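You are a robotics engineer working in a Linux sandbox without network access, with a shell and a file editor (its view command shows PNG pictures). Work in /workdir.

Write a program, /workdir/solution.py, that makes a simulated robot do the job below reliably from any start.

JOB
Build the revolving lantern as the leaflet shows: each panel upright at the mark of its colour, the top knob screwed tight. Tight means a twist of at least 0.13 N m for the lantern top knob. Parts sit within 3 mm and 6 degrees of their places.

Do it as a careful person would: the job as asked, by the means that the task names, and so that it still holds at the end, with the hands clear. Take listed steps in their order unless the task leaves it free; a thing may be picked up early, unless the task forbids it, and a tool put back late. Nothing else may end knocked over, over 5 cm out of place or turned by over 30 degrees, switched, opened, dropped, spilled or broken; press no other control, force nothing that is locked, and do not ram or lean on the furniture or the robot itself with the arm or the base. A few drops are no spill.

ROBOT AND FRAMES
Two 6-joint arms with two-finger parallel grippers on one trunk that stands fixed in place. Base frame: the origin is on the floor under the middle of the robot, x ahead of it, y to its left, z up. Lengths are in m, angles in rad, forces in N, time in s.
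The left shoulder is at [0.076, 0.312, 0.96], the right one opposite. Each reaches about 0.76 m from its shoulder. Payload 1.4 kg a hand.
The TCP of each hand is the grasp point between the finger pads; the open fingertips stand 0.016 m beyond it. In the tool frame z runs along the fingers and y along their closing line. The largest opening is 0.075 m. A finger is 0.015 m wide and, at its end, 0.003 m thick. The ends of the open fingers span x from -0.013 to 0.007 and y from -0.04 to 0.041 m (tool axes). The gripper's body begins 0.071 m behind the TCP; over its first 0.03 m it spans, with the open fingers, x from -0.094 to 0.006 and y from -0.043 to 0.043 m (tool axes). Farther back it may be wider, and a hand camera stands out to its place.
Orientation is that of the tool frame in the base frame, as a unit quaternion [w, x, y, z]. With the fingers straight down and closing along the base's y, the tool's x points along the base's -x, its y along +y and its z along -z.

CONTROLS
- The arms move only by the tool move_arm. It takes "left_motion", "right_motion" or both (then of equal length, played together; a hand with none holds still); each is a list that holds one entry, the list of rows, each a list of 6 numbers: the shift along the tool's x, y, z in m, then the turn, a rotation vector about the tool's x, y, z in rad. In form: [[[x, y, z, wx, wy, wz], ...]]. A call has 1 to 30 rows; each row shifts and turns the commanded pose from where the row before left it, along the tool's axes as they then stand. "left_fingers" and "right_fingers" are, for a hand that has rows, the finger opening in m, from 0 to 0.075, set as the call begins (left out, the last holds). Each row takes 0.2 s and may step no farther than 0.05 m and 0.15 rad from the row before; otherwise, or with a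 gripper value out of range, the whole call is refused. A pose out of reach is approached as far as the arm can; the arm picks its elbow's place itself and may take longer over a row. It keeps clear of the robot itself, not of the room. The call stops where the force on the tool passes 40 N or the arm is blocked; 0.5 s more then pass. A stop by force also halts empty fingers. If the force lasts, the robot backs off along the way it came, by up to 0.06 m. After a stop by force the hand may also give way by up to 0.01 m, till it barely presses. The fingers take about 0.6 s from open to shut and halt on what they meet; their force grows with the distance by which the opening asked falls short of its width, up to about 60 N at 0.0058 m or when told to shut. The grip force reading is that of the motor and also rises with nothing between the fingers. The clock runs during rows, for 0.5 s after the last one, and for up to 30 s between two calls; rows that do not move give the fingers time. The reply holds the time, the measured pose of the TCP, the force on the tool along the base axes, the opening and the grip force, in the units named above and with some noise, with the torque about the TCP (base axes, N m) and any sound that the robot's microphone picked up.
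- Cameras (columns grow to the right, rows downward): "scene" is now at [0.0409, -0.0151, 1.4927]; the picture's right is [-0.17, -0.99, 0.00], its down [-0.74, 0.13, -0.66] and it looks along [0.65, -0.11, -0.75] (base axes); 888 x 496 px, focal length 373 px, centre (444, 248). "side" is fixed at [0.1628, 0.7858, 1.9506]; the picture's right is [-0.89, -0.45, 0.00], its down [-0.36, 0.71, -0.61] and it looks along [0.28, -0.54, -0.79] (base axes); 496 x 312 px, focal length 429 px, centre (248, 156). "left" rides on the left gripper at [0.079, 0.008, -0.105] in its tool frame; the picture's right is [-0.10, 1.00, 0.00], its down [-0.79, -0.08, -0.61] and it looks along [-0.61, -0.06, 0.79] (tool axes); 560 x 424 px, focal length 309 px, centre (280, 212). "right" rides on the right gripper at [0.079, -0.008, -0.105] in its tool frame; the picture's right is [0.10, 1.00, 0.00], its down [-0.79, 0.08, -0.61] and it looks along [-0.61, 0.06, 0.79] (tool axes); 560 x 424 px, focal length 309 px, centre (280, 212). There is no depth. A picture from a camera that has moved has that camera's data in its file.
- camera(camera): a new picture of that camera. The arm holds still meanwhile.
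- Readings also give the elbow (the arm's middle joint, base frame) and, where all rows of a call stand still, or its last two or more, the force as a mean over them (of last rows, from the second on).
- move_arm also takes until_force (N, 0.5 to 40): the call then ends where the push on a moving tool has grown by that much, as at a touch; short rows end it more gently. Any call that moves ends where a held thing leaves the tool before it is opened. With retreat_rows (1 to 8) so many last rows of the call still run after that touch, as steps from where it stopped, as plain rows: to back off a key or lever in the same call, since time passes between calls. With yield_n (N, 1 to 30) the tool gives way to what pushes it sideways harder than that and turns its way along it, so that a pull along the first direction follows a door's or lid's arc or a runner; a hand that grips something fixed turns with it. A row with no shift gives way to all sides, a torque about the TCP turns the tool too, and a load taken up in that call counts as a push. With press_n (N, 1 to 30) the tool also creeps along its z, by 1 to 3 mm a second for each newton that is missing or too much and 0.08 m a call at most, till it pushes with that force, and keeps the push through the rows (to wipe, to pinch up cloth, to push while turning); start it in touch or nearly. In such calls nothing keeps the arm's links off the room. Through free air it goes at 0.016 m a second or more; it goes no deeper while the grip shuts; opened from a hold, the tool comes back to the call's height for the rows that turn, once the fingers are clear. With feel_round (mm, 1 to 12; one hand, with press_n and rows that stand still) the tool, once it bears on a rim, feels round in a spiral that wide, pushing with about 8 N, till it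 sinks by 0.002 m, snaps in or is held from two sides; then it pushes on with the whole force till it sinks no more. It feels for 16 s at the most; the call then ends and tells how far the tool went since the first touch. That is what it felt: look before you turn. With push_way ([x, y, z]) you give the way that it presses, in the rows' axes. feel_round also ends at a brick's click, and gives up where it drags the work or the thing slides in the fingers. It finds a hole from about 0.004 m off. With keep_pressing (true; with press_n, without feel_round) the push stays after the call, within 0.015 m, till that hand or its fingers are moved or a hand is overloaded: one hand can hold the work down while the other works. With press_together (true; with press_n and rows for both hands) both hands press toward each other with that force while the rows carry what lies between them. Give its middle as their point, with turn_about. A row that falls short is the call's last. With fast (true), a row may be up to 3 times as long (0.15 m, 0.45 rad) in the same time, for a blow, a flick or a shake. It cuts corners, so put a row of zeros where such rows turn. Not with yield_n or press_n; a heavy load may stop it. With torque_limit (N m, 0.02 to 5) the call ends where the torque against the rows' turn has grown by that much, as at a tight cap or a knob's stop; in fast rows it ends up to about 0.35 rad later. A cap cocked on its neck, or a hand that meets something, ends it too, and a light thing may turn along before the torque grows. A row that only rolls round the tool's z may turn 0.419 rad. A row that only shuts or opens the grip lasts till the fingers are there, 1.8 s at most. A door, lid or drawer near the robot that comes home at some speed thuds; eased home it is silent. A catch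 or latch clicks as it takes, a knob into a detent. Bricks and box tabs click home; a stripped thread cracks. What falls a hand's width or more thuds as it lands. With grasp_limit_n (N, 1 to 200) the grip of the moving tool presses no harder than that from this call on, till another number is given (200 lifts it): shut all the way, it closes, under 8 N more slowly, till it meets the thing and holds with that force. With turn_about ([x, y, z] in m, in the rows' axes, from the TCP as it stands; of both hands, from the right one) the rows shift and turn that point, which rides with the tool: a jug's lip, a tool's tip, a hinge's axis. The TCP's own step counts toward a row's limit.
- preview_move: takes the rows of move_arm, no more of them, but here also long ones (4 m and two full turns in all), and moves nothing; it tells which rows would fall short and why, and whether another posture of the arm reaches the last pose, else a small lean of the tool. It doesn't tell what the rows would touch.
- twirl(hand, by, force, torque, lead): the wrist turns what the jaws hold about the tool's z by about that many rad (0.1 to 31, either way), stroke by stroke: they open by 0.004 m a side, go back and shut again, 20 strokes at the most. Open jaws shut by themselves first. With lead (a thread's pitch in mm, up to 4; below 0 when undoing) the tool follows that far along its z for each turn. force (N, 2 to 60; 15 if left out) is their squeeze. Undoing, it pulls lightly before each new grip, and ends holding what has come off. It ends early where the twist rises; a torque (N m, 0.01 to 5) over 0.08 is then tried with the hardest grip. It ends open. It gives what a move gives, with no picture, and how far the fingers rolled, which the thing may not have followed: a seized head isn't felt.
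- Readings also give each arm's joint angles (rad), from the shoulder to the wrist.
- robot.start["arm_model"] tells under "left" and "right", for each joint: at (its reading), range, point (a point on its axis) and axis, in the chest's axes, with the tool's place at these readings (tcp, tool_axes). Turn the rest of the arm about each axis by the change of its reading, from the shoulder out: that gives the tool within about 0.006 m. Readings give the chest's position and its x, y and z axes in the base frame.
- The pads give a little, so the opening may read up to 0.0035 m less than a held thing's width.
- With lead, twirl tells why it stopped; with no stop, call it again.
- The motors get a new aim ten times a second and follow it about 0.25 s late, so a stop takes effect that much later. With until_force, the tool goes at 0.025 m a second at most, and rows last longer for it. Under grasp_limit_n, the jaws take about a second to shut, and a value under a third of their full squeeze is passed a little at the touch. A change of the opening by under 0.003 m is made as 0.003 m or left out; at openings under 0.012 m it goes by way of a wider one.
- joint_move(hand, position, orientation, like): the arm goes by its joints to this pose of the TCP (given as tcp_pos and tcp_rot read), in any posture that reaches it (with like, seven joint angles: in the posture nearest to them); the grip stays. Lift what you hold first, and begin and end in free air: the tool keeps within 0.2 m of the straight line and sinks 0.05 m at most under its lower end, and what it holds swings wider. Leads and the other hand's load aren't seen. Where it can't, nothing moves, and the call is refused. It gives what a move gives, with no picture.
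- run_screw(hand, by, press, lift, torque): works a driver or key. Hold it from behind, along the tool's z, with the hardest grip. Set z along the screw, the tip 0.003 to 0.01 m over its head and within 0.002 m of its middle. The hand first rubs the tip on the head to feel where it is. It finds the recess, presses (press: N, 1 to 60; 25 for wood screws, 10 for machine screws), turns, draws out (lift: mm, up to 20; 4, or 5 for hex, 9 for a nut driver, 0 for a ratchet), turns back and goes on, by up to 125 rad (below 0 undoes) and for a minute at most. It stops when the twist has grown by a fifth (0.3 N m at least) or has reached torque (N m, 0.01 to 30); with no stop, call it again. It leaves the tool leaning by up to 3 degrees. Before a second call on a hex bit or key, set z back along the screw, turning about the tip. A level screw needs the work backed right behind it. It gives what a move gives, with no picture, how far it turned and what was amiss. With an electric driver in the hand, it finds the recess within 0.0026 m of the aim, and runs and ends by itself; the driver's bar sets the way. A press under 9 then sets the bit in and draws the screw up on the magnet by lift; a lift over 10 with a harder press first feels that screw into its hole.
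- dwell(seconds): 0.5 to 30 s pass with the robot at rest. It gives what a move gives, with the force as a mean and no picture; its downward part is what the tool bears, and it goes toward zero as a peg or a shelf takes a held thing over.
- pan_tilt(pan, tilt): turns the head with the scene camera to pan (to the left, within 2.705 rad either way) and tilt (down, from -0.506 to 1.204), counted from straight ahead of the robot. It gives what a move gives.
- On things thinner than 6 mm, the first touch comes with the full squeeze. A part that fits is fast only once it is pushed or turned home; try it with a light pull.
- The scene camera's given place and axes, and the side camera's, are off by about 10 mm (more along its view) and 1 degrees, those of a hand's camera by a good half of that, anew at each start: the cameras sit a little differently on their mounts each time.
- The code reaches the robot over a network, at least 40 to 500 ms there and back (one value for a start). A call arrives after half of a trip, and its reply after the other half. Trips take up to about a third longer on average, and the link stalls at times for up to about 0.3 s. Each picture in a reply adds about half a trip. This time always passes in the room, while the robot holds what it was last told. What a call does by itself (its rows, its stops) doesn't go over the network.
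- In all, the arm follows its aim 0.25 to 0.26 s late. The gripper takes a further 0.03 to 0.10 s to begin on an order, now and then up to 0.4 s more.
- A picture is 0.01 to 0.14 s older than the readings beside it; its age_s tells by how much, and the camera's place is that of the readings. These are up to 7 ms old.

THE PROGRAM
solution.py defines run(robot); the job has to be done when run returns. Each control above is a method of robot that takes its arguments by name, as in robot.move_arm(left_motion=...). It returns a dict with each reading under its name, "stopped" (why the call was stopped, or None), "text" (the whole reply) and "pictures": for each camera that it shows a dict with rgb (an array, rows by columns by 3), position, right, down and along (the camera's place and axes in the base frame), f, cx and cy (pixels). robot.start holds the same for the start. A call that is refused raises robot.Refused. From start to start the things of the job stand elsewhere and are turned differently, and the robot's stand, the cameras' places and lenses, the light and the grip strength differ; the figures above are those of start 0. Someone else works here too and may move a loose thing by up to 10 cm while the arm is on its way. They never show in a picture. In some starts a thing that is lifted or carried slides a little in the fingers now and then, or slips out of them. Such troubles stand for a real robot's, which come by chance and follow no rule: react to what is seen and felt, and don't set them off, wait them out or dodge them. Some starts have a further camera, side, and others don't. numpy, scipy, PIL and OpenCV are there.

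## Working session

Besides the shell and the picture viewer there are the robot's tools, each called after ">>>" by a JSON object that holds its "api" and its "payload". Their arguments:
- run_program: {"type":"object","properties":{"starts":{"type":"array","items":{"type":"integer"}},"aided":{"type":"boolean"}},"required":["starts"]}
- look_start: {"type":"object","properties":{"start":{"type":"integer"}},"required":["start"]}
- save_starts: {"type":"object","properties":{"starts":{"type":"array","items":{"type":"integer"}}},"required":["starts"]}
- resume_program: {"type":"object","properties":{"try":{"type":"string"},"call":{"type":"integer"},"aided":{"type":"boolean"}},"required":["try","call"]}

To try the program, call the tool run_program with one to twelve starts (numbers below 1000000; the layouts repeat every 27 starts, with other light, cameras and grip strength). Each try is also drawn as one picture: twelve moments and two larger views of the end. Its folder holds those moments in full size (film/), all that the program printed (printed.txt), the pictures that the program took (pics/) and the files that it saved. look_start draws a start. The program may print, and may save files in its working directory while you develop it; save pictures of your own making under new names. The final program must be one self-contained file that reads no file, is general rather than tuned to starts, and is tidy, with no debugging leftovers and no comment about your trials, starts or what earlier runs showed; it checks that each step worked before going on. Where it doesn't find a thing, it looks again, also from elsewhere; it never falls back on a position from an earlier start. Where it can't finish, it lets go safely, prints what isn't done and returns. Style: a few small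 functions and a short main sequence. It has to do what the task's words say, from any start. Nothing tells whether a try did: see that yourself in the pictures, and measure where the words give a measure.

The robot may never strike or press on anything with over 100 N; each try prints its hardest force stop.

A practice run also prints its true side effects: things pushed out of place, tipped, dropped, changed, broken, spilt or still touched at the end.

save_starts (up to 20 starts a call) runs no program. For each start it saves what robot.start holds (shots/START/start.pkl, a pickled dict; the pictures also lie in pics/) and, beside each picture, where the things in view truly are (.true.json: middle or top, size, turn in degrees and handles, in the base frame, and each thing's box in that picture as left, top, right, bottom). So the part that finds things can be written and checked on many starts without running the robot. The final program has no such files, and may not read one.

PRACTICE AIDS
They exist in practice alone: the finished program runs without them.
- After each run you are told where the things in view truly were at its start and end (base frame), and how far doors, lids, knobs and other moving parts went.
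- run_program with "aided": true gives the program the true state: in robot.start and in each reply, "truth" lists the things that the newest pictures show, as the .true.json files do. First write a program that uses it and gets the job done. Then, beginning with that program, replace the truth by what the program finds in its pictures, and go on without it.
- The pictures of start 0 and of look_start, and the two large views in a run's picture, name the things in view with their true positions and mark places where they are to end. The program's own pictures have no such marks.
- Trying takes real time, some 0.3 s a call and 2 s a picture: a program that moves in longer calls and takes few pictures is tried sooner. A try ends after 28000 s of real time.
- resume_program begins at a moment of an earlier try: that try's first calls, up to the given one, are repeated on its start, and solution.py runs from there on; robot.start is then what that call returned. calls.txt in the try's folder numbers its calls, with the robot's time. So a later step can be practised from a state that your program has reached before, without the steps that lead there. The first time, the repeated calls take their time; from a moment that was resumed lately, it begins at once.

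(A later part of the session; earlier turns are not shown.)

```bash
cd /workdir; cat src/p5_arm.py src/p6_cell.py
```

```text
# ---------------------------------------------------------------- an arm

# Joints: swing, shoulder, elbow, wrist pitch, wrist swing, roll.
LOWEST = np.array([-2.2, -1.2, 0.42, -1.535, -1.535, -2.059])
HIGHEST = np.array([2.2, 2.05, 2.7, 1.535, 1.535, 2.059])
MOST_TRIM = np.repeat([0.015, 0.03], 3)
FOREARM, CRANK = np.hypot(0.245, 0.06), np.arctan2(0.06, 0.245)


def chain(root, q):
    """The frames of the upper arm, the forearm, the wrist and the tool at these joint angles."""
    swing, shoulder, elbow, pitch, side, roll = np.moveaxis(q, -1, 0)
    upper = frame(rz(swing), root) @ frame(ry(shoulder), (0.02, 0, 0))
    fore = upper @ frame(ry(elbow - CRANK), (0, 0, 0.264))
    wrist = fore @ frame(ry(pitch + CRANK), (0, 0, FOREARM))
    return upper, fore, wrist, wrist @ frame(rx(-side) @ rz(roll), (0, 0, 0.074)) @ frame(p=(0.044, 0, 0.1663))


def joints(root, T):
    """The joint angles for these poses of the tool. Out of reach, the elbow is straight."""
    centre = apply(T, np.array([-0.044, 0, -0.1663])) - root
    swing = heading(centre)
    R = rz(-swing) @ T[..., :3, :3]
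    pitch = np.arctan2(R[..., 0, 2], R[..., 2, 2]) % (2 * np.pi)
    out, high = norm(centre[..., :2]) - 0.02 - 0.074 * np.sin(pitch), centre[..., 2] - 0.074 * np.cos(pitch)
    bend = np.arccos(np.clip((out ** 2 + high ** 2 - 0.264 ** 2 - FOREARM ** 2) / (2 * 0.264 * FOREARM), -1, 1))
    shoulder = np.arctan2(out, high) - np.arctan2(FOREARM * np.sin(bend), 0.264 + FOREARM * np.cos(bend))
    return np.stack([swing, shoulder, bend + CRANK, pitch - shoulder - bend - CRANK,
                     np.arcsin(np.clip(R[..., 1, 2], -1, 1)), np.arctan2(R[..., 1, 0], R[..., 1, 1])], -1)


def rows_through(start, poses, step):
    """The rows that lead the commanded pose from start through the poses in straight lines."""
    rows = []
    for pose in poses:
        d = gap(start, pose)
        count = int(max(norm(d[:3]) / step, norm(d[3:]) / min(4 * step, 0.14))) + 1
        rows += [[*map(float, turn(-d[3:] * i / count) @ d[:3] / count), *map(float, d[3:] / count)]
                 for i in range(count)]
        start = pose
    return rows


class Arm:
    """One arm. Its poses are true ones: the readings are put right by the joints' offsets."""

    def __init__(self, robot, name):
        self.robot, self.name, self.root = robot, name, np.array([0.06, 0.3 * SIDE[name], 0.96])
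        self.offsets, self.trim = np.zeros(6), np.zeros(6)
        self.parking = np.array([SIDE[name], -0.15, 1.75, 1.42, 0, 0])
        self.hand = Body("hand", palm_shape(SIDE[name]))
        self.fingers = [Body("finger", FINGERS[side], parent=self.hand) for side in (1, -1)]
        self.knuckles = [Body("knuckle", KNUCKLE, parent=self.hand) for _ in (1, -1)]
        self.links = [Body("link", shape) for shape in LINKS]
        self.held, self.held_width, self.random = None, 0, np.random.default_rng(0)
        self.note(robot.start)
        self.aim = self.reading
        self.mount = inverse(self.reading) @ camera_pose(robot.start["pictures"][name])

    @property
    def pose(self):
        return self.hand.pose

    def bodies(self):
        return self.hand.family() + self.links

    def note(self, reply):
        """Take in the readings of a reply."""
        swing, shoulder, _, elbow, pitch, side, roll = reply[f"{self.name}_joint angles"]
        s = SIDE[self.name]
        T = chain(self.root, np.array([-s * swing, shoulder, elbow, pitch, s * (side - np.pi / 2), -s * roll]))[-1]
        self.width, self.twist = reply[f"{self.name}_gripper_width"], reply[f"{self.name}_ft_torque"][2]
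        self.stand_at(frame(T[:3, :3], reply[f"{self.name}_tcp_pos"]))

    def stand_at(self, reading):
        self.reading, self.q = reading, joints(self.root, reading) + self.offsets
        for body, T in zip(self.links + [self.hand], chain(self.root, self.q)):
            body.pose = T
        self.spread_fingers(self.width)

    def spread_fingers(self, width):
        for finger, knuckle, side in zip(self.fingers, self.knuckles, (1, -1)):
            finger.local = frame(p=(0, side * width / 2, 0))
            knuckle.local = frame(p=(0, side * (width / 2 + 0.012), 0))

    def leeway(self, T):
        """How far the joints are from their limits at these poses; below zero is out of reach."""
        q = joints(self.root, T) - self.offsets
        return np.minimum(q - LOWEST, HIGHEST - q).min(-1)

    def clearance(self, q, obstacles, limit, slack=0.0, loaded=True):
        """How near the arm, with its load or without, comes to the obstacles, the table and the trunk, per row of angles.

        The fingers count as so much farther off as slack tells.
        """
        frames, nearest = chain(self.root, q), np.full(len(q), limit)
        riders = self.hand.family() if loaded else [self.hand, *self.fingers, *self.knuckles]
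        riders = [(body, frames[-1] @ inverse(self.pose) @ body.pose) for body in riders]
        for body, T in riders + list(zip(self.links[1:], frames[1:])):
            corners, shape, bonus = apply(T, body.shape.corners), body.shape, slack * (body in self.fingers)
            trunk = np.maximum(corners[..., 0] - 0.14, corners[..., 2] - 0.9)
            nearest = np.minimum(nearest, np.minimum(corners[..., 2] - TABLE, trunk).min(1) + bonus)
            reach = norm(shape.corners - shape.middle).max() + limit
            near = np.isfinite(obstacles.query(apply(T, shape.middle), distance_upper_bound=reach)[0]) & (nearest > 0)
            if near.any():
                distance = obstacles.query(apply(T[near], shape.skin), distance_upper_bound=limit)[0].min(1)
                nearest[near] = np.minimum(nearest[near], distance + bonus)
        return nearest

    def skin_at(self, T):
        """Points on the arm and what it holds, if the tool were at this pose."""
        now = self.reading
        self.stand_at(chain(self.root, joints(self.root, T) - self.offsets)[-1])
        points = skin(self.bodies())
        self.stand_at(now)
        return points

    def between(self, a, b, step):
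        """Joint angles from a to b, so close that no part of the hand goes much over step from one to the next."""
        ends = chain(self.root, np.array([a, b]))[-1]
        d = gap(*ends)
        return np.linspace(a, b, int(max(norm(d[:3]), 0.2 * norm(d[3:]), 0.15 * np.abs(b - a).max()) / step) + 2)

    def route(self, goal, obstacles, margin):
        """A short chain of joint angles from here to the goal pose that keeps clear of the obstacles, or None."""
        ends, random = np.array([self.q, joints(self.root, goal)]), self.random
        room = self.clearance(ends, obstacles, margin)
        spread = random.uniform(0.05, 0.5, (300, 1)) * [0.6, 1, 1, 1, 0.5, 0.7]
        nodes = ends[0] + random.uniform(-0.3, 1.3, (300, 1)).clip(0, 1) * (ends[1] - ends[0])
        nodes += spread * (random.normal(size=(300, 6)) - [0, 0.8, 0, 0, 0, 0])
        nodes = nodes[(np.minimum(nodes - LOWEST, HIGHEST - nodes) > 0.07).all(1)]

        def free(a, b):
            q = self.between(a, b, 0.012)
            places = chain(self.root, np.vstack([ends, q]))[-1][:, :3, 3]
            allowed = (room - 0.2 * np.abs(room) + 0.15 * norm(places[2:, None] - places[:2])).min(1)
            return (self.clearance(q, obstacles, margin) >= np.minimum(allowed, margin * 0.99)).all()

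        if free(*ends):
            return list(ends)
        nodes = np.vstack([ends, nodes[self.clearance(nodes, obstacles, margin) >= margin][:90]])
        cost, checked = norm((nodes[:, None] - nodes) * [4, 4, 3, 2, 2, 1]) + 0.3, set()
        for _ in range(400):
            length, before = dijkstra(cost, indices=1, return_predecessors=True)
            if not np.isfinite(length[0]):
                break
            path = [0]
            while path[-1] != 1:
                path.append(before[path[-1]])
            for i, j in zip(path, path[1:]):
                if (i, j) not in checked and not free(nodes[i], nodes[j]):
                    cost[i, j] = cost[j, i] = 0
                    break
                checked.add((i, j))
            else:
                return list(nodes[path])
        return None

    def follow(self, poses, step=0.03, fingers=None, rest=0, **options):
        """Lead the tool through the poses. Raises Trouble if it is stopped or loses what it holds."""
        aims = chain(self.root, joints(self.root, np.array(poses)) - self.offsets)[-1]
        aims = frame(turn(self.trim[3:]) @ aims[:, :3, :3], aims[:, :3, 3] + self.trim[:3])
        rows = rows_through(self.aim, aims, step) + [[0.0] * 6] * rest
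        if fingers is not None:
            options[f"{self.name}_fingers"] = float(np.clip(fingers, 0, 0.075))
        for first in range(0, len(rows), 30):
            reply = self.robot.move_arm(**{f"{self.name}_motion": [rows[first:first + 30]]}, **options)
            self.note(reply)
            lost = self.held and self.width < self.held_width - 2 * MM
            if lost or reply["stopped"] or "short" in reply["text"]:
                print([line for line in reply["text"].split("\n") if "short" in line or "stop" in line])  # dev
                self.aim, self.trim = self.reading, np.zeros(6)
                if lost:
                    raise Lost(self.give(), "has slipped out of the fingers")
                raise Stopped(f"the {self.name} arm stopped: {reply['stopped'] or 'out of reach'}")
        self.aim = aims[-1]

    def pass_through(self, route, **options):
        """Follow a chain of joint angles, at first as much higher as the arm sags."""
        q = np.vstack([self.between(a, b, 0.04)[1:] for a, b in zip(route, route[1:])])
        sag = np.linspace(np.clip(self.aim[2, 3] - self.reading[2, 3], 0, 0.025), 0, len(q) + 1)[1:]
        self.trim = np.zeros(6)
        self.follow(shifted(chain(self.root, q)[-1], np.outer(sag, UP)), 0.045, **options)

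    def line(self, T, step=0.015, **options):
        """Go to the pose in a straight line."""
        self.follow([T], step, **options)

    def rise(self, by):
        """Go straight up or down by so much, making up for what the arm sags."""
        T = shifted(self.pose, by * UP)
        for _ in range(3):
            self.line(T, 0.008)
            miss = T[:3, 3] - self.pose[:3, 3]
            if miss[2] * np.sign(by) < 3 * MM:
                return
            self.trim[:3] += 0.8 * miss

    def settle(self, T, within=1 * MM, way=-UP, tries=4):
        """Ease up to the pose along this way, and again, making up for what the soft joints lag, till it is near."""
        for n in range(tries):
            self.follow([shifted(T, -0.009 * way), T], 0.004)
            lever = self.held.pose[:3, 3] - self.pose[:3, 3] if self.held else np.zeros(3)
            miss = np.r_[T[:3, 3] - self.pose[:3, 3], self.pose[:3, :3] @ gap(self.pose, T)[3:]]
            tip = miss[:3] + np.cross(miss[3:], lever)
            near = norm(tip * [1, 1, 0.6]) < within
            self.trim = np.clip(self.trim + miss * (0.3 if near else 0.9 / (1 + 0.5 * n)), -MOST_TRIM, MOST_TRIM)
            if near:
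                return

    def set_fingers(self, width, force=200):
        reply = self.robot.move_arm(**{f"{self.name}_motion": [[[0.0] * 6]],
                                       f"{self.name}_fingers": float(np.clip(width, 0, 0.075))}, grasp_limit_n=force)
        self.note(reply)

    def take(self, part):
        part.attach(self.hand)
        self.held, self.held_width = part, self.width

    def give(self, parent=None):
        """Note that what was held is held no more."""
        part, self.held = self.held, None
        if part:
            part.attach(parent)
        return part
# ---------------------------------------------------------------- the workplace

STANDING, LYING = np.eye(3)[None], rz(degrees(0, 360, 30)) @ ry(-np.pi / 2)
TURNS = {"base": rz(degrees(0, 90, 10)), "stand": rz(degrees(0, 180, 10)), "rack": rz(degrees(0, 180, 10)),
         "leaflet": rz(degrees(-20, 21, 10)), "roof": rz(degrees(0, 90, 10)), "drum": STANDING, "light": STANDING,
         "knob": np.vstack([LYING, STANDING])}
HOLDERS = ("base", "stand", "rack")
TABLE_TOP = np.array([[0.2, -0.62], [0.98, 0.62]])
WIDE, NEAR = (40, 20, 10, 5, 2.5, 2), (14, 7, 3.5, 2, 2)
LOOSE = {"post": (0.2, 0.2, 0.2, 0.7, 0.7, 0.7), "panel": (0.5, 0.5, 0.2, 2, 0.2, 0.5)}


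def kind(part):
    return "panel" if part.name in MARKS else part.name.split()[0]


def rattle(block):
    """The plays of the parts that stand loosely in a block."""
    return [Play([part], part.pose, LOOSE[kind(part)]) for part in block.children if block.name != "base"]


def unhidden(eyes, points, hiders):
    """Per eye, which share of the points it sees past the hiders."""
    return np.array([(cast(hiders, eye, unit(points - eye))[0] > norm(points - eye)).mean() for eye in eyes])


class Cell:
    """The robot and what it knows of the things on the table."""

    def __init__(self, robot):
        self.robot, self.arms = robot, [Arm(robot, name) for name in SIDE]
        self.things, self.homes, self.lost, self.tints, self.head_error = {}, {}, [], {}, np.eye(4)
        self.random, self.table_edge, self.failed_grasps = np.random.default_rng(0), TABLE_TOP[0, 0], []

    def world(self):
        return list(dict.fromkeys([*self.things.values(), *(body for arm in self.arms for body in arm.bodies())]))

    def loose(self):
        """The things that rest on the table itself."""
        return [body for body in self.things.values() if not body.parent and body.name != "leaflet"]

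    def apart_from(self, body):
        return [other for other in self.things.values() if other not in body.family()]

    def obstacles(self, arm, *more):
        """All that the arm has to keep clear of; the other arm gets a wide berth."""
        own, other = arm.bodies(), self.other_arm(arm)
        berth = skin([other.hand, *other.links[1:]]) + 0.018 * np.vstack([np.eye(3), -np.eye(3)])[:, None]
        return cKDTree(np.vstack([skin([body for body in self.world() if body not in own]), *berth, *more]))

    def other_arm(self, arm):
        return self.arms[arm is self.arms[0]]

    def nearest_arm(self, body):
        return min(self.arms, key=lambda arm: norm(arm.root - body.middle))

    def view(self, arm=None):
        """A new picture from the arm's camera, or from the head's."""
        name = arm.name if arm else "scene"
        picture = self.robot.camera(camera=name)["pictures"][name]
        pose = arm.pose @ arm.mount if arm else self.head_error @ camera_pose(picture)
        view = View(picture, pose, self.tints.get(name))
        self.tints[name] = view.table_tint
        return view

    def travel(self, arm, goal, margin=0.015, **options):
        route = arm.route(goal, self.obstacles(arm), margin)
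        if route is None:
            raise Trouble(f"the {arm.name} arm finds no free way")
        arm.pass_through(route, **options)

    def make_room(self, arm=None):
        """Park the arms, but for this one."""
        for other in self.random.permutation(self.arms):
            if other is not arm and np.abs(other.q - other.parking).max() > 0.15:
                self.travel(other, chain(other.root, other.parking)[-1], 0.025)

    def vantages(self, arm, point, near, far, margin, *more):
        """Poses of the tool, clear of things, from which its camera sees the point."""
        uniform, count = self.random.uniform, 12000
        ways = unit(self.random.normal(size=(count, 3)) * [1, 1, 0] + UP * uniform(0.3, 2, (count, 1)))
        R = rz(heading(ways)) @ ry(np.pi + np.arccos(ways[:, 2])) @ rz(uniform(-np.pi, np.pi, count)) @ ry(0.39)
        T = frame(R, point + ways * uniform(near, far, (count, 1)) - R @ arm.mount[:3, 3])
        T = T[(arm.leeway(T) > 0.1) & (norm(T[:, :2, 3] - arm.root[:2]) > 0.2) & (T[:, 0, 3] > 0.18)]
        obstacles, free = self.obstacles(arm, *more), T[:0]
        for batch in np.array_split(T, len(T) // 150 + 1):
            if len(batch) and len(free) < 25:
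                free = np.vstack([free, batch[arm.clearance(joints(arm.root, batch), obstacles, margin) >= margin]])
        return free

    def refit(self, view, body, spread=(15, 15, 1.5, 0.5, 0.5, 15), reaches=WIDE[1:]):
        """Fit a thing on the table to the view. The match, or None if it is not about where it was."""
        before = [(part, part.local) for part in body.family()]
        match = fit([view], [on_table(body, spread)], self.world(), reaches)
        if rattle(body):
            match = fit([view], [on_table(body, (3, 3, 1.5, 0.5, 0.5, 3)), *rattle(body)], self.world(), (12, 6, 3, 2))
        self.share = match.share(*body.family())  # dev
        if match.share(*body.family()) > (0.3 if body.name == "knob" else 0.5) and match.count(*body.family()) > 12:
            return match
        for part, local in before:
            part.local = local
        return None

    def search(self, view, body, reach):
        """Put a thing where the view shows it best, within this reach of where it was. True if it fits there."""
        before = body.pose
        turns = np.vstack([TURNS.get(body.name, LYING), LYING[:12 * (body.name in ("light", "drum"))]])
        if body.name in HOLDERS:
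            turns = rz(heading(before[:3, 0]) + degrees(-40, 41, 10))
        corners = np.clip(body.middle[:2] + [[-reach], [reach]], *TABLE_TOP)
        if search(view, body, self.world(), turns, *corners) < 0.3:
            body.pose = before
        return body.pose is not before


# ---------------------------------------------------------------- finding things

def tell_panels(cell, view, rack):
    scores = []
    for panel in rack.children:
        others = [body for body in cell.world() + rack.family() if body is not panel]
        scores.append({colour: view.agreement([Body(colour, SHAPES[colour], panel.pose)], others, [colour])[0]
                       for colour in MARKS})
    order = max(itertools.permutations(MARKS), key=lambda order: sum(s[c] for s, c in zip(scores, order)))
    for panel, colour in zip(rack.children, order):
        panel.name, panel.shape = colour, SHAPES[colour]


def tell_marks(cell, view, base):
    """Turn the base's model by quarters till its marks have the colours that the picture shows."""
    others = [body for body in cell.world() if body is not base]
    base.pose = max(base.pose @ frame(rz(degrees(0, 360, 90))), key=lambda T: view.agreement(
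        [Body("base", base.shape, T)], others, ["yellow", "green", "blue"])[0])


def discover(cell, view):
    """Find what is not yet known of the kit, anywhere on the table; a block is found with the parts in it."""
    for name in [name for name in TURNS if name not in cell.things]:
        body = Body(name, SHAPES[name])
        for k in range(4):
            if name == "stand":
                Body(f"post {k + 1}", SHAPES["post"], frame(p=((k - 1.5) * 48 * MM, 0, 10 * MM)), body)
            if name == "rack":
                Body("panel", SHAPES["other"], frame(p=(0, (k - 1.5) * 50 * MM, 6 * MM)), body)
        if search(view, body, cell.world() + body.children, TURNS[name], *TABLE_TOP) > 0.3:
            if name == "rack":
                tell_panels(cell, view, body)
            if name == "base":
                tell_marks(cell, view, body)
            cell.things.update({part.name: part for part in body.family()})


def find_table_edge(view):
    """How far ahead the table begins."""
    x, y = np.mgrid[0.1:0.5:0.002, -0.4:0.4:0.01]
    table = view.read(view.looks, np.dstack([x, y, 0 * x + TABLE]), M["table"]) > 0.5
    table = cv2.morphologyEx(table.astype(np.uint8), cv2.MORPH_OPEN, np.ones((7, 1)))
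    return np.median(x[table.argmax(0), 0]) + 0.012


def close_views(cell, body, elevation=0.8):
    """Pictures of a thing from close by, taken with a free hand, each from another side."""
    arms = sorted((arm for arm in cell.arms if not arm.held), key=lambda arm: norm(arm.root - body.middle))
    for attempt, arm in enumerate([arms[0], arms[0], arms[-1]]):
        cell.make_room(arm)
        poses = cell.vantages(arm, body.middle, 0.22 + 0.04 * attempt, 0.36 + 0.06 * attempt, 0.04)
        if len(poses):
            eyes = (poses @ arm.mount)[:, :3, 3]
            cost = np.abs(unit(eyes - body.middle)[:, 2] - elevation) + norm(eyes - body.middle)
            cost += (-0.1 if attempt else 0.1) * norm(joints(arm.root, poses) - arm.q)
            cost -= 3 * unhidden(eyes, apply(body.pose, body.shape.corners[::3]), cell.apart_from(body))
            cell.travel(arm, poses[cost.argmin()], 0.03, fingers=0.075, rest=1)
            yield cell.view(arm)


def wide_views(cell):
    """Pictures of the whole table: from the head, and then from each free hand, high up."""
    cell.make_room()
    yield cell.view()
    for arm, y in itertools.product(cell.arms, (0.3, -0.05)):
        poses = cell.vantages(arm, np.array([0.52, y * SIDE[arm.name], TABLE]), 0.4, 0.55, 0.05)
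        poses = poses[poses[:, 2, 3] > TABLE + 0.23]
        if len(poses) and not arm.held:
            cell.make_room(arm)
            cell.travel(arm, poses[(poses @ arm.mount)[:, 2, 2].argmin()], 0.04, fingers=0.075, rest=1)
            yield cell.view(arm)


def inspect(cell, body):
    """Find a thing round where it was, from close by. True if it is found."""
    for view in close_views(cell, body):
        before = body.pose
        found = cell.search(view, body, 0.12) and cell.refit(view, body) or cell.refit(view, body)
        print(" inspect", body.name, bool(found), round(cell.share, 2), show(gap(before, body.pose)))  # dev
        debug(cell, view, f"inspect {body.name}")  # dev
        if found:
            body.pose = resting(body.shape, body.pose[:3, :3], body.middle)
            return True
        body.pose = before
    return False


def find_again(cell, body):
    """Find a thing that may have moved: round where it was, else anywhere on the table."""
    if not (inspect(cell, body) or any(cell.search(view, body, 1.5) and inspect(cell, body) for view in wide_views(cell))):
        raise Trouble(f"the {body.name} is nowhere to be seen")


def look_over(cell):
    """See from the head whether all is where it was, and have a close look at what is not."""
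    cell.make_room()
    view, moved = cell.view(), []
    for body in cell.loose():
        before = body.pose
        match = fit([view], [on_table(body, (3, 3, 1, 0.3, 0.3, 2))], cell.world(), (5, 3, 2))
        shift, body.pose = norm(body.pose[:3, 3] - before[:3, 3]), before
        if match.count(*body.family()) > 4 and (match.share(*body.family()) < 0.3 or shift > 0.015):
            moved.append(body)
        print(f" [{body.name} {match.share(*body.family()):.2f}/{match.count(*body.family()):.0f} {shift * 1e3:.0f}]", end="")  # dev
    print()  # dev
    debug(cell, view, "look over")  # dev
    for body in moved:
        find_again(cell, body)


# ---------------------------------------------------------------- getting ready

def solve_calibration(cell, shots, mounts):
    """The base's pose, and per arm the joints' offsets and the camera's shift, that make all pictures agree."""
    hands, angles, seen, weights = map(np.array, zip(*shots))
    roots, guess = np.array([arm.root for arm in cell.arms]), cell.things["base"].pose

    def unpack(x):
        base = frame(rz(heading(guess[:3, 0]) + x[-1]), [*guess[:2, 3] + x[-3:-1], TABLE])
        return base, *x[:-3].reshape(2, 2, 6)

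    def misses(x):
        base, offsets, shifts = unpack(x)
        placed = np.array([mount for mount, _ in mounts]) @ nudge(shifts)
        cameras = chain(roots[hands], angles + offsets[hands])[-1] @ placed[hands]
        return np.concatenate([np.ravel(offsets / [0.01, 0.02, 0.02, 0.03, 0.02, 0.07]),
                               *(weight @ shift for (_, weight), shift in zip(mounts, shifts)),
                               np.einsum("nij,nj->ni", weights, gap(cameras @ seen, base)).ravel()])

    result = least_squares(misses, np.zeros(27), loss="soft_l1", f_scale=2, x_scale=0.01)
    return np.abs(result.fun).max(), *unpack(result.x)


def whitener(information, floor):
    """The matrix that turns a miss into standard deviations; floor (mm, degrees) is what a fit can't do better than."""
    covariance = 0.25 * np.linalg.inv(information + np.eye(6)) + np.diag(np.repeat(np.multiply(floor, [MM, DEG]), 3) ** 2)
    return np.linalg.cholesky(np.linalg.inv(covariance)).T


def find_mount(arm, view):
    """Where the camera truly sits on the hand, by the fingers in its picture, and how well that is known."""
    play = Play([view], view.pose, (4, 4, 9, 0.4, 0.4, 0.4))
    match = fit([view], [play], arm.bodies(), (30, 15, 8, 4, 2.5), fixed=arm.fingers)
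    prior = np.diag((play.spread * np.repeat([MM, DEG], 3)) ** -2)
    return inverse(arm.pose) @ view.pose, whitener(match.information + prior / 4, (0.3, 0.02))


def varied(arm, poses, count):
    """So many of the poses, as unlike each other as can be, in an order that keeps the way short."""
    q = joints(arm.root, poses) * [2, 2, 2, 1, 1, 0.6]
    chosen, tour = [np.argmin(norm(joints(arm.root, poses) - arm.q))], []
    while len(chosen) < count:
        chosen.append(np.argmax(norm(q[:, None] - q[chosen]).min(1)))
    while chosen:
        tour.append(chosen.pop(np.argmin(norm(q[chosen] - q[tour[-1]])) if tour else 0))
    return poses[tour]


def calibrate(cell):
    """Look at the base from several sides with each hand, to learn how the readings differ from the truth."""
    base, shots = cell.things["base"], []
    mounts = [(arm.mount, np.eye(6) * 100) for arm in cell.arms]
    for k, arm in enumerate(cell.arms):
        cell.make_room(arm)
        for n, pose in enumerate(varied(arm, cell.vantages(arm, base.pose[:3, 3] + 0.04 * UP, 0.26, 0.44, 0.055), 5)):
            cell.travel(arm, pose, 0.045, fingers=0.075, rest=1)
            view, before = cell.view(arm), base.middle
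            if n == 0:
                mounts[k] = find_mount(arm, view)
                arm.mount = mounts[k][0]
            match = cell.refit(view, base, (25, 25, 25, 4, 4, 5), WIDE)
            debug(cell, view, "calibrate")  # dev
            if not match or norm(base.middle - before) > 0.045:
                raise Trouble("the base is not to be seen where it was")
            to_middle = np.kron(np.eye(2), base.pose[:3, :3])
            to_middle[:3, 3:] = np.cross(base.pose[:3, :3].T, base.middle - base.pose[:3, 3]).T
            weight = whitener(to_middle.T @ match.information @ to_middle, (1, 0.15))
            shots.append((k, arm.q - arm.offsets, inverse(view.pose) @ base.pose, weight))
            worst, pose, offsets, shifts = solve_calibration(cell, shots, mounts)
            if worst > 7:
                raise Trouble("the pictures of the base contradict each other")
            base.pose = pose
            for one, offset, shift, (mount, _) in zip(cell.arms, offsets, shifts, mounts):
                one.offsets, one.mount = offset, mount @ nudge(shift)
                one.stand_at(one.reading)
    print("calibration", worst.round(1), [(arm.offsets / DEG).round(1) for arm in cell.arms], base.pose[:3, 3], heading(base.pose[:3, 0]) / DEG)  # dev


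def calibrate_head(cell, bodies):
    """Learn how the head's camera truly sits, by bodies whose places are known."""
    cell.make_room()
    view = cell.view()
    before = view.pose
    for _ in range(2):
        fit([view], [Play([view], view.pose, (10, 10, 15, 1, 1, 1))], cell.world(), WIDE[1:], fixed=bodies)
    cell.head_error = view.pose @ inverse(before) @ cell.head_error
    print("head", show(gap(before, view.pose)))  # dev
    return view


def raise_arms(cell):
    """Swing the arms up and aside, and turn the head to the table."""
    for arm in cell.arms:
        raised = np.minimum(arm.q + [0, -0.2, 0, 0.05, 0, 0], HIGHEST - 0.06)
        arm.pass_through([arm.q, raised, arm.parking])
    cell.robot.pan_tilt(pan=0, tilt=1.0)


def discover_all(cell, names):
    """Look the table over, from more and more places, till these things are found."""
    for view in wide_views(cell):
        discover(cell, view)
        debug(cell, view, "survey")  # dev
        if names <= cell.things.keys():
            return
    raise Trouble(f"not to be seen: {', '.join(names - cell.things.keys())}")


def survey(cell):
    """Find the kit, and calibrate the arms and the cameras by it."""
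    cell.things = {}
    discover_all(cell, {"base"})
    calibrate(cell)
    calibrate_head(cell, [cell.things["base"]])
    cell.things = {"base": cell.things["base"]}
    discover_all(cell, TURNS.keys() - {"leaflet"})
    for body in cell.loose()[1:]:
        find_again(cell, body)
    cell.homes = {body: (body.parent, body.local) for body in cell.things.values()}
    view = calibrate_head(cell, [body for body in cell.things.values() if body.name != "leaflet"])
    cell.table_edge = find_table_edge(view)
```

```bash
cd /workdir; cat src/p4_vision.py; cat dev/dry.py; cat /tmp/map.py; cat dev/ed.py
```

```text
# ---------------------------------------------------------------- seeing

# Per material: mean and spread of log red/green, log blue/green and log brightness, against the table's.
TINTS = {
    "table": ([0.01, 0.0, -0.1], [0.05, 0.035, 0.3]),
    "red": ([0.92, -0.08, -0.35], [0.19, 0.05, 0.35]),
    "wood": ([0.43, -0.38, -0.35], [0.05, 0.07, 0.45]),
    "block": ([0.51, -0.19, -0.4], [0.05, 0.05, 0.3]),
    "brass": ([0.35, -0.54, -0.45], [0.12, 0.09, 0.35]),
    "white": ([0.28, -0.07, 0.2], [0.06, 0.06, 0.25]),
    "yellow": ([0.44, -0.72, -0.05], [0.06, 0.11, 0.3]),
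    "green": ([-0.2, -0.31, -0.5], [0.14, 0.07, 0.35]),
    "blue": ([-0.12, 0.34, -0.4], [0.12, 0.1, 0.35]),
    "grey": ([0.25, -0.02, -0.85], [0.06, 0.045, 0.3]),
    "other": ([0.4, -0.1, -0.3], [0.6, 0.5, 1.2]),
}
GOLDEN = [M["wood"], M["brass"], M["yellow"]]


def likeness(tint):
    """Per material, how much each pixel looks like it."""
    looks = []
    for mean, spread in TINTS.values():
        d2 = (((tint - np.float32(mean)) / np.float32(spread)) ** 2).sum(-1)
        looks.append((1 + d2 / 8) ** -5.5 / np.prod(spread))
    looks = np.array(looks, np.float32)
    looks /= looks.sum(0)
    wood, brass, yellow = looks[GOLDEN]
    looks[GOLDEN] = wood + 0.7 * brass, brass + 0.7 * (wood + yellow), yellow + 0.7 * brass
    return looks


def sample(image, pixels):
    """The image's values at these places; the middle of its first pixel is (0.5, 0.5)."""
    xy = (pixels.reshape(len(pixels), -1, 2) - 0.5).astype(np.float32)
    values = cv2.remap(image, xy, None, cv2.INTER_LINEAR, borderMode=cv2.BORDER_REPLICATE)
    return values.reshape(pixels.shape[:-1] + image.shape[2:])


def camera_pose(picture):
    axes = np.array([picture["right"], picture["down"], picture["along"]]).T
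    return frame(Rotation.from_matrix(axes).as_matrix(), picture["position"])


class View:
    """A picture, the place of its camera and how much each pixel looks like each material."""

    def __init__(self, picture, pose, earlier_tint=None):
        self.image, self.pose = picture["rgb"].astype(np.float32), pose
        self.f, self.centre = picture["f"], np.array([picture["cx"], picture["cy"]])
        self.size = np.array(self.image.shape[1::-1])
        logs = np.log(cv2.GaussianBlur(self.image, (0, 0), 0.6) + 10)
        tint = np.dstack([logs[..., 0] - logs[..., 1], logs[..., 2] - logs[..., 1], logs.mean(2)])
        self.table_tint = self.find_table_tint(tint, earlier_tint)
        self.looks = likeness(tint - self.table_tint)

    def find_table_tint(self, tint, earlier):
        pixels = np.mgrid[4:self.size[0]:8, 4:self.size[1]:8].reshape(2, -1).T
        spots = self.on_level(pixels, TABLE)
        values = tint[pixels[:, 1], pixels[:, 0]][(np.abs(spots[:, :2] - [0.55, 0]) < [0.3, 0.55]).all(1)]
        teal = values[(values[:, 0] < -0.08) & (np.abs(values[:, 1]) < 0.22) & (values[:, 2] > 4)]
        if len(teal) < 100 and earlier is not None:
            return earlier
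        return np.median(teal, axis=0) if len(teal) else np.array([-0.26, 0, 4.95])

    @property
    def eye(self):
        return self.pose[:3, 3]

    def project(self, points):
        local = (points - self.eye) @ self.pose[:3, :3]
        return local[..., :2] / np.maximum(local[..., 2:], 0.01) * self.f + self.centre

    def rays(self, pixels):
        return unit(np.c_[(pixels - self.centre) / self.f, np.ones(len(pixels))]) @ self.pose[:3, :3].T

    def on_level(self, pixels, height):
        rays = self.rays(pixels)
        return self.eye + rays * ((height - self.eye[2]) / np.minimum(rays[:, 2:], -1e-3))

    def inside(self, pixels, border=3):
        return ((pixels > border) & (pixels < self.size - border)).all(-1)

    def unexplained(self, bodies):
        """The looks, with what these bodies account for made to look like the table."""
        looks = self.looks.copy()
        for body in bodies:
            for material, points in body.shape.solids:
                points = apply(body.pose, points)
                if ((points - self.eye) @ self.pose[:3, 2]).min() > 0.02:
                    outline = cv2.convexHull(self.project(points).round().astype(np.int32))
                    for m in {M[material], *GOLDEN, M["white" if body.name in MARKS else material]}:
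                        cv2.fillConvexPoly(looks[m], outline, 0)
                        cv2.polylines(looks[m], [outline], True, 0, 3)
        looks[M["table"]] = np.minimum(looks[M["table"]] + (self.looks - looks).sum(0), 1)
        return looks

    def read(self, looks, points, materials):
        """How much the places of these points look like their materials; nothing outside the picture."""
        pixels = self.project(points)
        x, y = np.moveaxis(np.clip(pixels, 0, self.size - 1).astype(int), -1, 0)
        return looks[materials, y, x] * self.inside(pixels, 0)

    def stencil(self, bodies, others=(), across=16):
        """A grid of points over the bodies as they would show: points, materials, which are on them and which beside."""
        pixels = np.clip(self.project(np.vstack([apply(b.pose, b.shape.corners) for b in bodies])),
                         -self.size, 2 * self.size)
        low, high = pixels.min(0), pixels.max(0)
        step = max(np.sqrt(np.prod(high - low)) / across, 1)
        grid = np.mgrid[low[0] - 1.5 * step:high[0] + 2 * step:step, low[1] - 1.5 * step:high[1] + 2 * step:step]
        rays = self.rays(grid.reshape(2, -1).T)
        depth, material, owner = cast([*bodies, *others], self.eye, rays)
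        on = (owner >= 0) & (owner < len(bodies))
        beside = cv2.dilate(on.reshape(grid.shape[1:]).astype(np.uint8), np.ones((3, 3))).ravel().astype(bool) & ~on
        depth[beside] = np.median(depth[on]) if on.any() else 1
        keep = on | beside
        return self.eye + rays[keep] * depth[keep, None], material[keep], on[keep], beside[keep]

    def agreement(self, bodies, others, materials=MATERIALS[:-1]):
        """How much the picture looks like the bodies where it should show these materials, and at how many points."""
        points, material, on, _ = self.stencil(bodies, others, across=60)
        use = on & np.isin(material, [M[name] for name in materials]) & self.inside(self.project(points))
        return self.read(self.looks, points[use], material[use]).sum() / max(use.sum(), 1), use.sum()


class Outline:
    """The points of the bodies' edges that a view should show, and the materials on their two sides."""

    def __init__(self, view, bodies, others, creases=False):
        rows = []
        for number, body in enumerate(bodies):
            shape, T = body.shape, body.pose
            sights = unit(apply(inverse(T), view.eye) - shape.points)
            facing = np.einsum("nsk,nk->ns", shape.sides, sights) > 0
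            use = (facing[:, 0] != facing[:, 1]) | facing.all(1) & shape.sharp & creases
            use &= ~shape.flat.any(1) | (np.abs((shape.flat * sights).sum(1)) > 0.2)
            ways = shape.tangents[use] * shape.length[use, None]
            rows.append(np.c_[apply(T, shape.points[use]), ways @ T[:3, :3].T, np.full(use.sum(), number)])
        rows = np.vstack(rows)
        rows = rows[view.inside(view.project(rows[:, :3])) & ((rows[:, :3] - view.eye) @ view.pose[:3, 2] > 0.02)]
        points, pixels = rows[:, :3], view.project(rows[:, :3])
        along = view.project(points + rows[:, 3:6]) - pixels
        normals = unit(along)[:, ::-1] * [1, -1]
        rays = view.rays(np.vstack([pixels, pixels - 1.2 * normals, pixels + 1.2 * normals]))
        depth, material, owner = (a.reshape(3, -1) for a in cast(bodies + others, view.eye, rays))
        distance = norm(points - view.eye)
        own = (owner[1:] >= 0) & (owner[1:] < len(bodies))
        clear = (depth[0] > distance - 1 * MM) & (own | (depth[1:] > distance - 1 * MM)).all(0)
        keep = clear & own.any(0) & (creases | (material[1] != material[2]))
        self.view, self.points, self.pixels, self.normals = view, points[keep], pixels[keep], normals[keep]
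        self.bodies, self.number = bodies, rows[keep, 6].astype(int)
        self.material, self.own = material[1:, keep], own[:, keep] & (material[1:, keep] != M["other"])
        self.weight = np.minimum(norm(along[keep]) / 4, 1) * np.where(self.material[0] == self.material[1], 0.3, 1)

    def measure(self, reach):
        """Score each place across each edge point: is an edge there, with the right materials beside it?"""
        steps = np.arange(-reach - 2, reach + 2.1, 0.5)
        lines = self.pixels[:, None] + self.normals[:, None] * steps[:, None]
        tangents = self.normals[:, None, ::-1] * [1, -1]
        colours = sum(sample(self.view.image, lines + t * tangents) for t in (-1.2, 0, 1.2)) / 3
        change = norm(colours[:, 5:-3] - colours[:, 3:-5])
        step = np.zeros(change.shape)
        for side in (0, 1):
            for material in np.unique(self.material[side, self.own[side]]):
                rows = self.own[side] & (self.material[side] == material)
                look = sample(self.view.looks[material], lines[rows])
                near = np.maximum(*((look[:, :-8], look[:, 2:-6]), (look[:, 8:], look[:, 6:-2]))[side])
                far = (look[:, 8:], look[:, :-8])[side]
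                behind = self.material[1 - side, rows, None]
                contrast = np.where(behind == material, far, 1 - np.where(behind == M["other"], 0.6, 0.85) * far)
                step[rows] += near * contrast / self.own[:, rows].sum(0)[:, None]
        peak = np.pad((change[:, 1:-1] >= change[:, :-2]) & (change[:, 1:-1] > change[:, 2:]), ((0, 0), (1, 1)))
        before, after = np.roll(change, 1, 1), np.roll(change, -1, 1)
        self.offsets = steps[4:-4] + peak * 0.25 * (after - before) / (2 * change - before - after + 1e-6)
        self.scores = peak * step * change / (change + 12)

    def motion(self, play):
        """How far each point moves across its edge, in pixels, as the play's things shift and turn."""
        local = apply(inverse(self.view.pose), self.points)
        slope = np.c_[self.normals, -(self.normals * local[:, :2]).sum(1) / local[:, 2]] * self.view.f / local[:, 2:]
        slope = slope @ self.view.pose[:3, :3].T @ play.pivot[:3, :3]
        moved = np.array([(body in play.bodies()) - (self.view in play.things) for body in self.bodies])
        return np.c_[slope, np.cross(apply(inverse(play.pivot), self.points), slope)] * moved[self.number, None]


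class Play(namedtuple("Play", "things pivot spread")):
    """How far some bodies or views may be off together, along and about the pivot frame's axes (mm, degrees)."""

    def bodies(self):
        return [body for thing in self.things if isinstance(thing, Body) for body in thing.family()]


class Match(namedtuple("Match", "found shown information")):
    """Per body, how much of its edges a fit has found and how much should show; and how well the plays are known."""

    def share(self, *bodies):
        return sum(self.found[body] for body in bodies) / (self.count(*bodies) + 1)

    def count(self, *bodies):
        return sum(self.shown[body] for body in bodies)


def fit(views, plays, world, reaches=(12, 5, 2.5, 2), fixed=()):
    """Move things within their plays till their edges, and those of the fixed bodies, lie on the views' edges."""
    bodies = list(dict.fromkeys([*fixed, *(body for play in plays for body in play.bodies())]))
    others = [body for body in world if body not in bodies]
    prior = np.diag(np.ravel([play.spread * np.repeat([MM, DEG], 3) for play in plays]) ** -2)
    so_far, found, shown, information = np.zeros(len(prior)), [0] * len(bodies), [0] * len(bodies), 0 * prior
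    for reach in reaches:
        outlines = [o for o in (Outline(v, bodies, others, creases=reach <= 2) for v in views) if len(o.points)]
        if not outlines:
            break
        for outline in outlines:
            outline.measure(reach)
        J = np.vstack([np.hstack([outline.motion(play) for play in plays]) for outline in outlines])
        offsets, scores, weight, number = (np.concatenate([getattr(outline, name) for outline in outlines])
                                           for name in ("offsets", "scores", "weight", "number"))
        d = np.zeros(len(prior))
        for width in np.geomspace(reach * 0.6, max(reach * 0.12, 0.5), 8):
            vote = scores ** 2 * np.exp(-0.5 * ((offsets - (J @ d)[:, None]) / width) ** 2)
            w = weight * vote.sum(1) / (vote.sum(1) + 0.05) / max(width, 0.7) ** 2
            aim = (vote * offsets).sum(1) / (vote.sum(1) + 1e-9)
            information = J.T @ (J * w[:, None])
            d = np.linalg.solve(information + prior, J.T @ (w * aim) - prior @ so_far)
        hit = ((scores > 0.15) & (np.abs(offsets - (J @ d)[:, None]) < 1)).any(1)
        found, shown = np.bincount(number, weight * hit, len(bodies)), np.bincount(number, weight, len(bodies))
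        so_far += d
        for play, step in zip(plays, d.reshape(-1, 6)):
            for thing in play.things:
                thing.pose = play.pivot @ nudge(step) @ inverse(play.pivot) @ thing.pose
    return Match(dict(zip(bodies, found)), dict(zip(bodies, shown)), information)


def on_table(body, spread=(15, 15, 1.5, 0.5, 0.5, 15)):
    return Play([body], frame(p=body.middle), spread)


def resting(shape, R, spot, level=TABLE):
    """The pose of a shape that lies so turned on a level, with its middle over the spot."""
    return frame(R, np.r_[spot[:2] - (R @ shape.middle)[:2], level - (shape.corners @ R[2]).min()])


def likely_poses(view, body, looks, turns, low, high):
    """Where on the table, between two corners, the picture looks like the body: scores and poses, best first."""
    size = np.sort(np.ptp(body.shape.corners, axis=0))[1]
    main, found = body.shape.material[0], []
    step = np.clip(size / 10, 2.5 * MM, 10 * MM)
    spots = np.mgrid[low[0]:high[0]:step, low[1]:high[1]:step].reshape(2, -1).T
    spots = np.c_[spots, np.full(len(spots), TABLE + min(size / 2, 12 * MM))]
    blur = max(view.f * size / norm(spots.mean(0) - view.eye) / 6, 0.5)
    seen = cv2.GaussianBlur(looks[list(set(body.shape.material) - {M["other"]})].sum(0), (0, 0), blur)
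    spots = spots[view.read(seen[None], spots, 0) > 0.15]
    tiles = np.round(spots[:, :2] / (0.2 * (view.eye[2] - TABLE)))
    for tile in np.unique(tiles, axis=0):
        near = spots[(tiles == tile).all(1)] * [1, 1, 0]
        for R in turns:
            body.pose = resting(body.shape, R, near.mean(0))
            points, material, on, beside = view.stencil(body.family())
            solid = on & (material != M["other"])
            points = points + (near - near.mean(0))[:, None]
            within, around = (mask / max(mask.sum(), 1) for mask in (solid, beside))
            scores = view.read(looks, points, np.where(solid, material, main)) @ (within - 0.5 * around)
            scores *= 0.3 + 0.7 * view.read(looks, points, M["table"]) @ around
            found.append((scores.max(), resting(body.shape, R, near[scores.argmax()])))
    return sorted(found, key=lambda item: -item[0])


def search(view, body, world, turns, low, high):
    """Put the body where the view shows it best, and tell how well it fits there, from 0 to 1."""
    before, tried, best = body.pose, [], (0, body.pose)
    looks = view.unexplained([other for other in world if other not in body.family()])
    for score, pose in likely_poses(view, body, looks, turns, low, high):
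        if score < 0.1 or len(tried) == 4:
            break
        if all(norm(pose[:3, 3] - other[:3, 3]) > 0.015 or norm(gap(pose, other)[3:]) > 20 * DEG for other in tried):
            tried.append(pose)
            body.pose = pose
            share = fit([view], [on_table(body)], world).share(*body.family())
            best = max(best, (np.sqrt(share * score), body.pose), key=lambda item: item[0])
    body.pose = best[1] if best[0] else before
    return best[0]


"""dev only: the planning of the whole job with perfect arms and eyes"""
import lib,os
from mock import *
def follow(self,poses,step=.03,fingers=None,rest=0,**o):
    if fingers is not None: self.width=fingers
    if self.leeway(np.array(poses)).min()<-0.02: OUT.append(f'!reach {self.name} {self.leeway(np.array(poses)).min():.2f} {sys._getframe(2).f_code.co_name} {sys._getframe(3).f_code.co_name}')
    self.stand_at(poses[-1]);self.aim=self.reading
def set_fingers(self,width,force=200):
    self.width=width or sys._getframe(1).f_locals['grip'].width*MM;self.stand_at(self.reading)
class V: pose=np.eye(4)
def find_again(cell,body):
    if not body.parent and 5*DEG<lean(body.pose)<40*DEG: body.pose=resting(body.shape,np.eye(3),body.middle)
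    elif not body.parent: body.pose=resting(body.shape,body.pose[:3,:3],body.middle)
def refit(self,*a,**k): self.share=1;return True
Arm.follow=follow;Arm.set_fingers=set_fingers;Cell.view=lambda s,a=None:V();Cell.refit=refit
lib.find_again=find_again;lib.look_over=lambda c:c.make_room()
Fitting.sight=lambda s:1
LEE={}
def release(self):
    LEE[self.part.name]=self.arm.leeway(stations(self.tool(0),self.top)).min();let_go(self.arm,parent=self.base);self.part.local=self.seat
Fitting.release=release
OUT=[]
def quiet(*a,**k):
    t=' '.join(map(str,a))
    if t.startswith('regrasp'): OUT.append('re-'+a[1]+'*'*a[-1])
    elif t.startswith('shift'): OUT.append('shift')
    elif not t.startswith(('  ',' reach')): OUT.append(t.replace('Trying again: ','?'))
lib.print=quiet;lib.show=lambda d:d
def dry(s,seed=0):
    c=cell_for(s);c.robot.Refused=KeyError;c.homes={b:(b.parent,b.local) for b in c.things.values()}
    p=c.robot.start['pictures']['scene'];c.table_edge=find_table_edge(View(p,camera_pose(p)))
    c.random=np.random.default_rng(seed);OUT.clear();LEE.clear();t=time.time()
    for step in leaflet():
        if not persist(c,try_step,step,tries=6): OUT.append(f'FAILED {step.name} {c.things[step.name].middle.round(3)}');break
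        if step.name in('light','knob'): OUT.append(f"at {c.things['base'].middle[:2].round(2)} {wrap(heading(c.things['base'].pose[:3,0]),np.pi/2)/DEG:.0f}")
        if step.name=='knob':
            try: OUT.append(f"arc {len(arc_round(c,c.nearest_arm(c.things['base'])))}")
            except Trouble: OUT.append('FAILED arc')
    return f'{s} edge {c.table_edge:.2f}: '+'; '.join(OUT)+' | '+' '.join(f'{k}={v:.2f}' for k,v in LEE.items() if v<.08)+f' | {time.time()-t:.0f}s'
if __name__=='__main__':
    from multiprocessing import Pool
    seed=int(sys.argv[2]) if len(sys.argv)>2 else 0
    def one(s): return dry(s,seed)
    with Pool(os.cpu_count()) as p:
        for r in p.imap(one,list(eval(sys.argv[1]))): print(r,flush=True)
import sys;sys.path.insert(0,'/workdir/dev')
from mock import *
for s in eval(sys.argv[1]):
    c=cell_for(s);p=c.robot.start['pictures']['scene'];c.table_edge=find_table_edge(View(p,camera_pose(p)));b=c.things['base']
    now=heading(b.pose[:3,0]);x=max(c.table_edge+.076,.34);print('layout',s,'x',round(x,2),'awk')
    for y in np.arange(-.2,.21,.04):
        t=time.time();T=frame(rz(now-wrap(now-BEST_HEADING,np.pi/2)),(x,y,TABLE));row=[]
        for step in list(leaflet())[2:10]:
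            part=c.things[step.name];o=options(c,part,GRIPS[kind(part)],T@step.seats,step.lift,step.clear+.02)
            row.append(f'{o[0][0]:.2f}{o[0][1].name[0]}' if o else '  -  ')
        print(f'{y:5.2f}','free' if list(free_poses(c,b,T[None],.012)) else '    ',f'{awkwardness(c,T):.2f}',*row,f'{time.time()-t:.2f}s')
def sub(p,*pairs):
    s=open(p).read()
    for a,b in pairs:
        assert a in s,(p,a)
        s=s.replace(a,b)
    open(p,'w').write(s)
def between(p,a,b,new):
    s=open(p).read();i=s.index(a);j=s.index(b,i) if b else len(s)
    open(p,'w').write(s[:i]+new+s[j:])
P={int(f[5]):f for f in sorted(__import__("glob").glob("src/p*.py"))}
```

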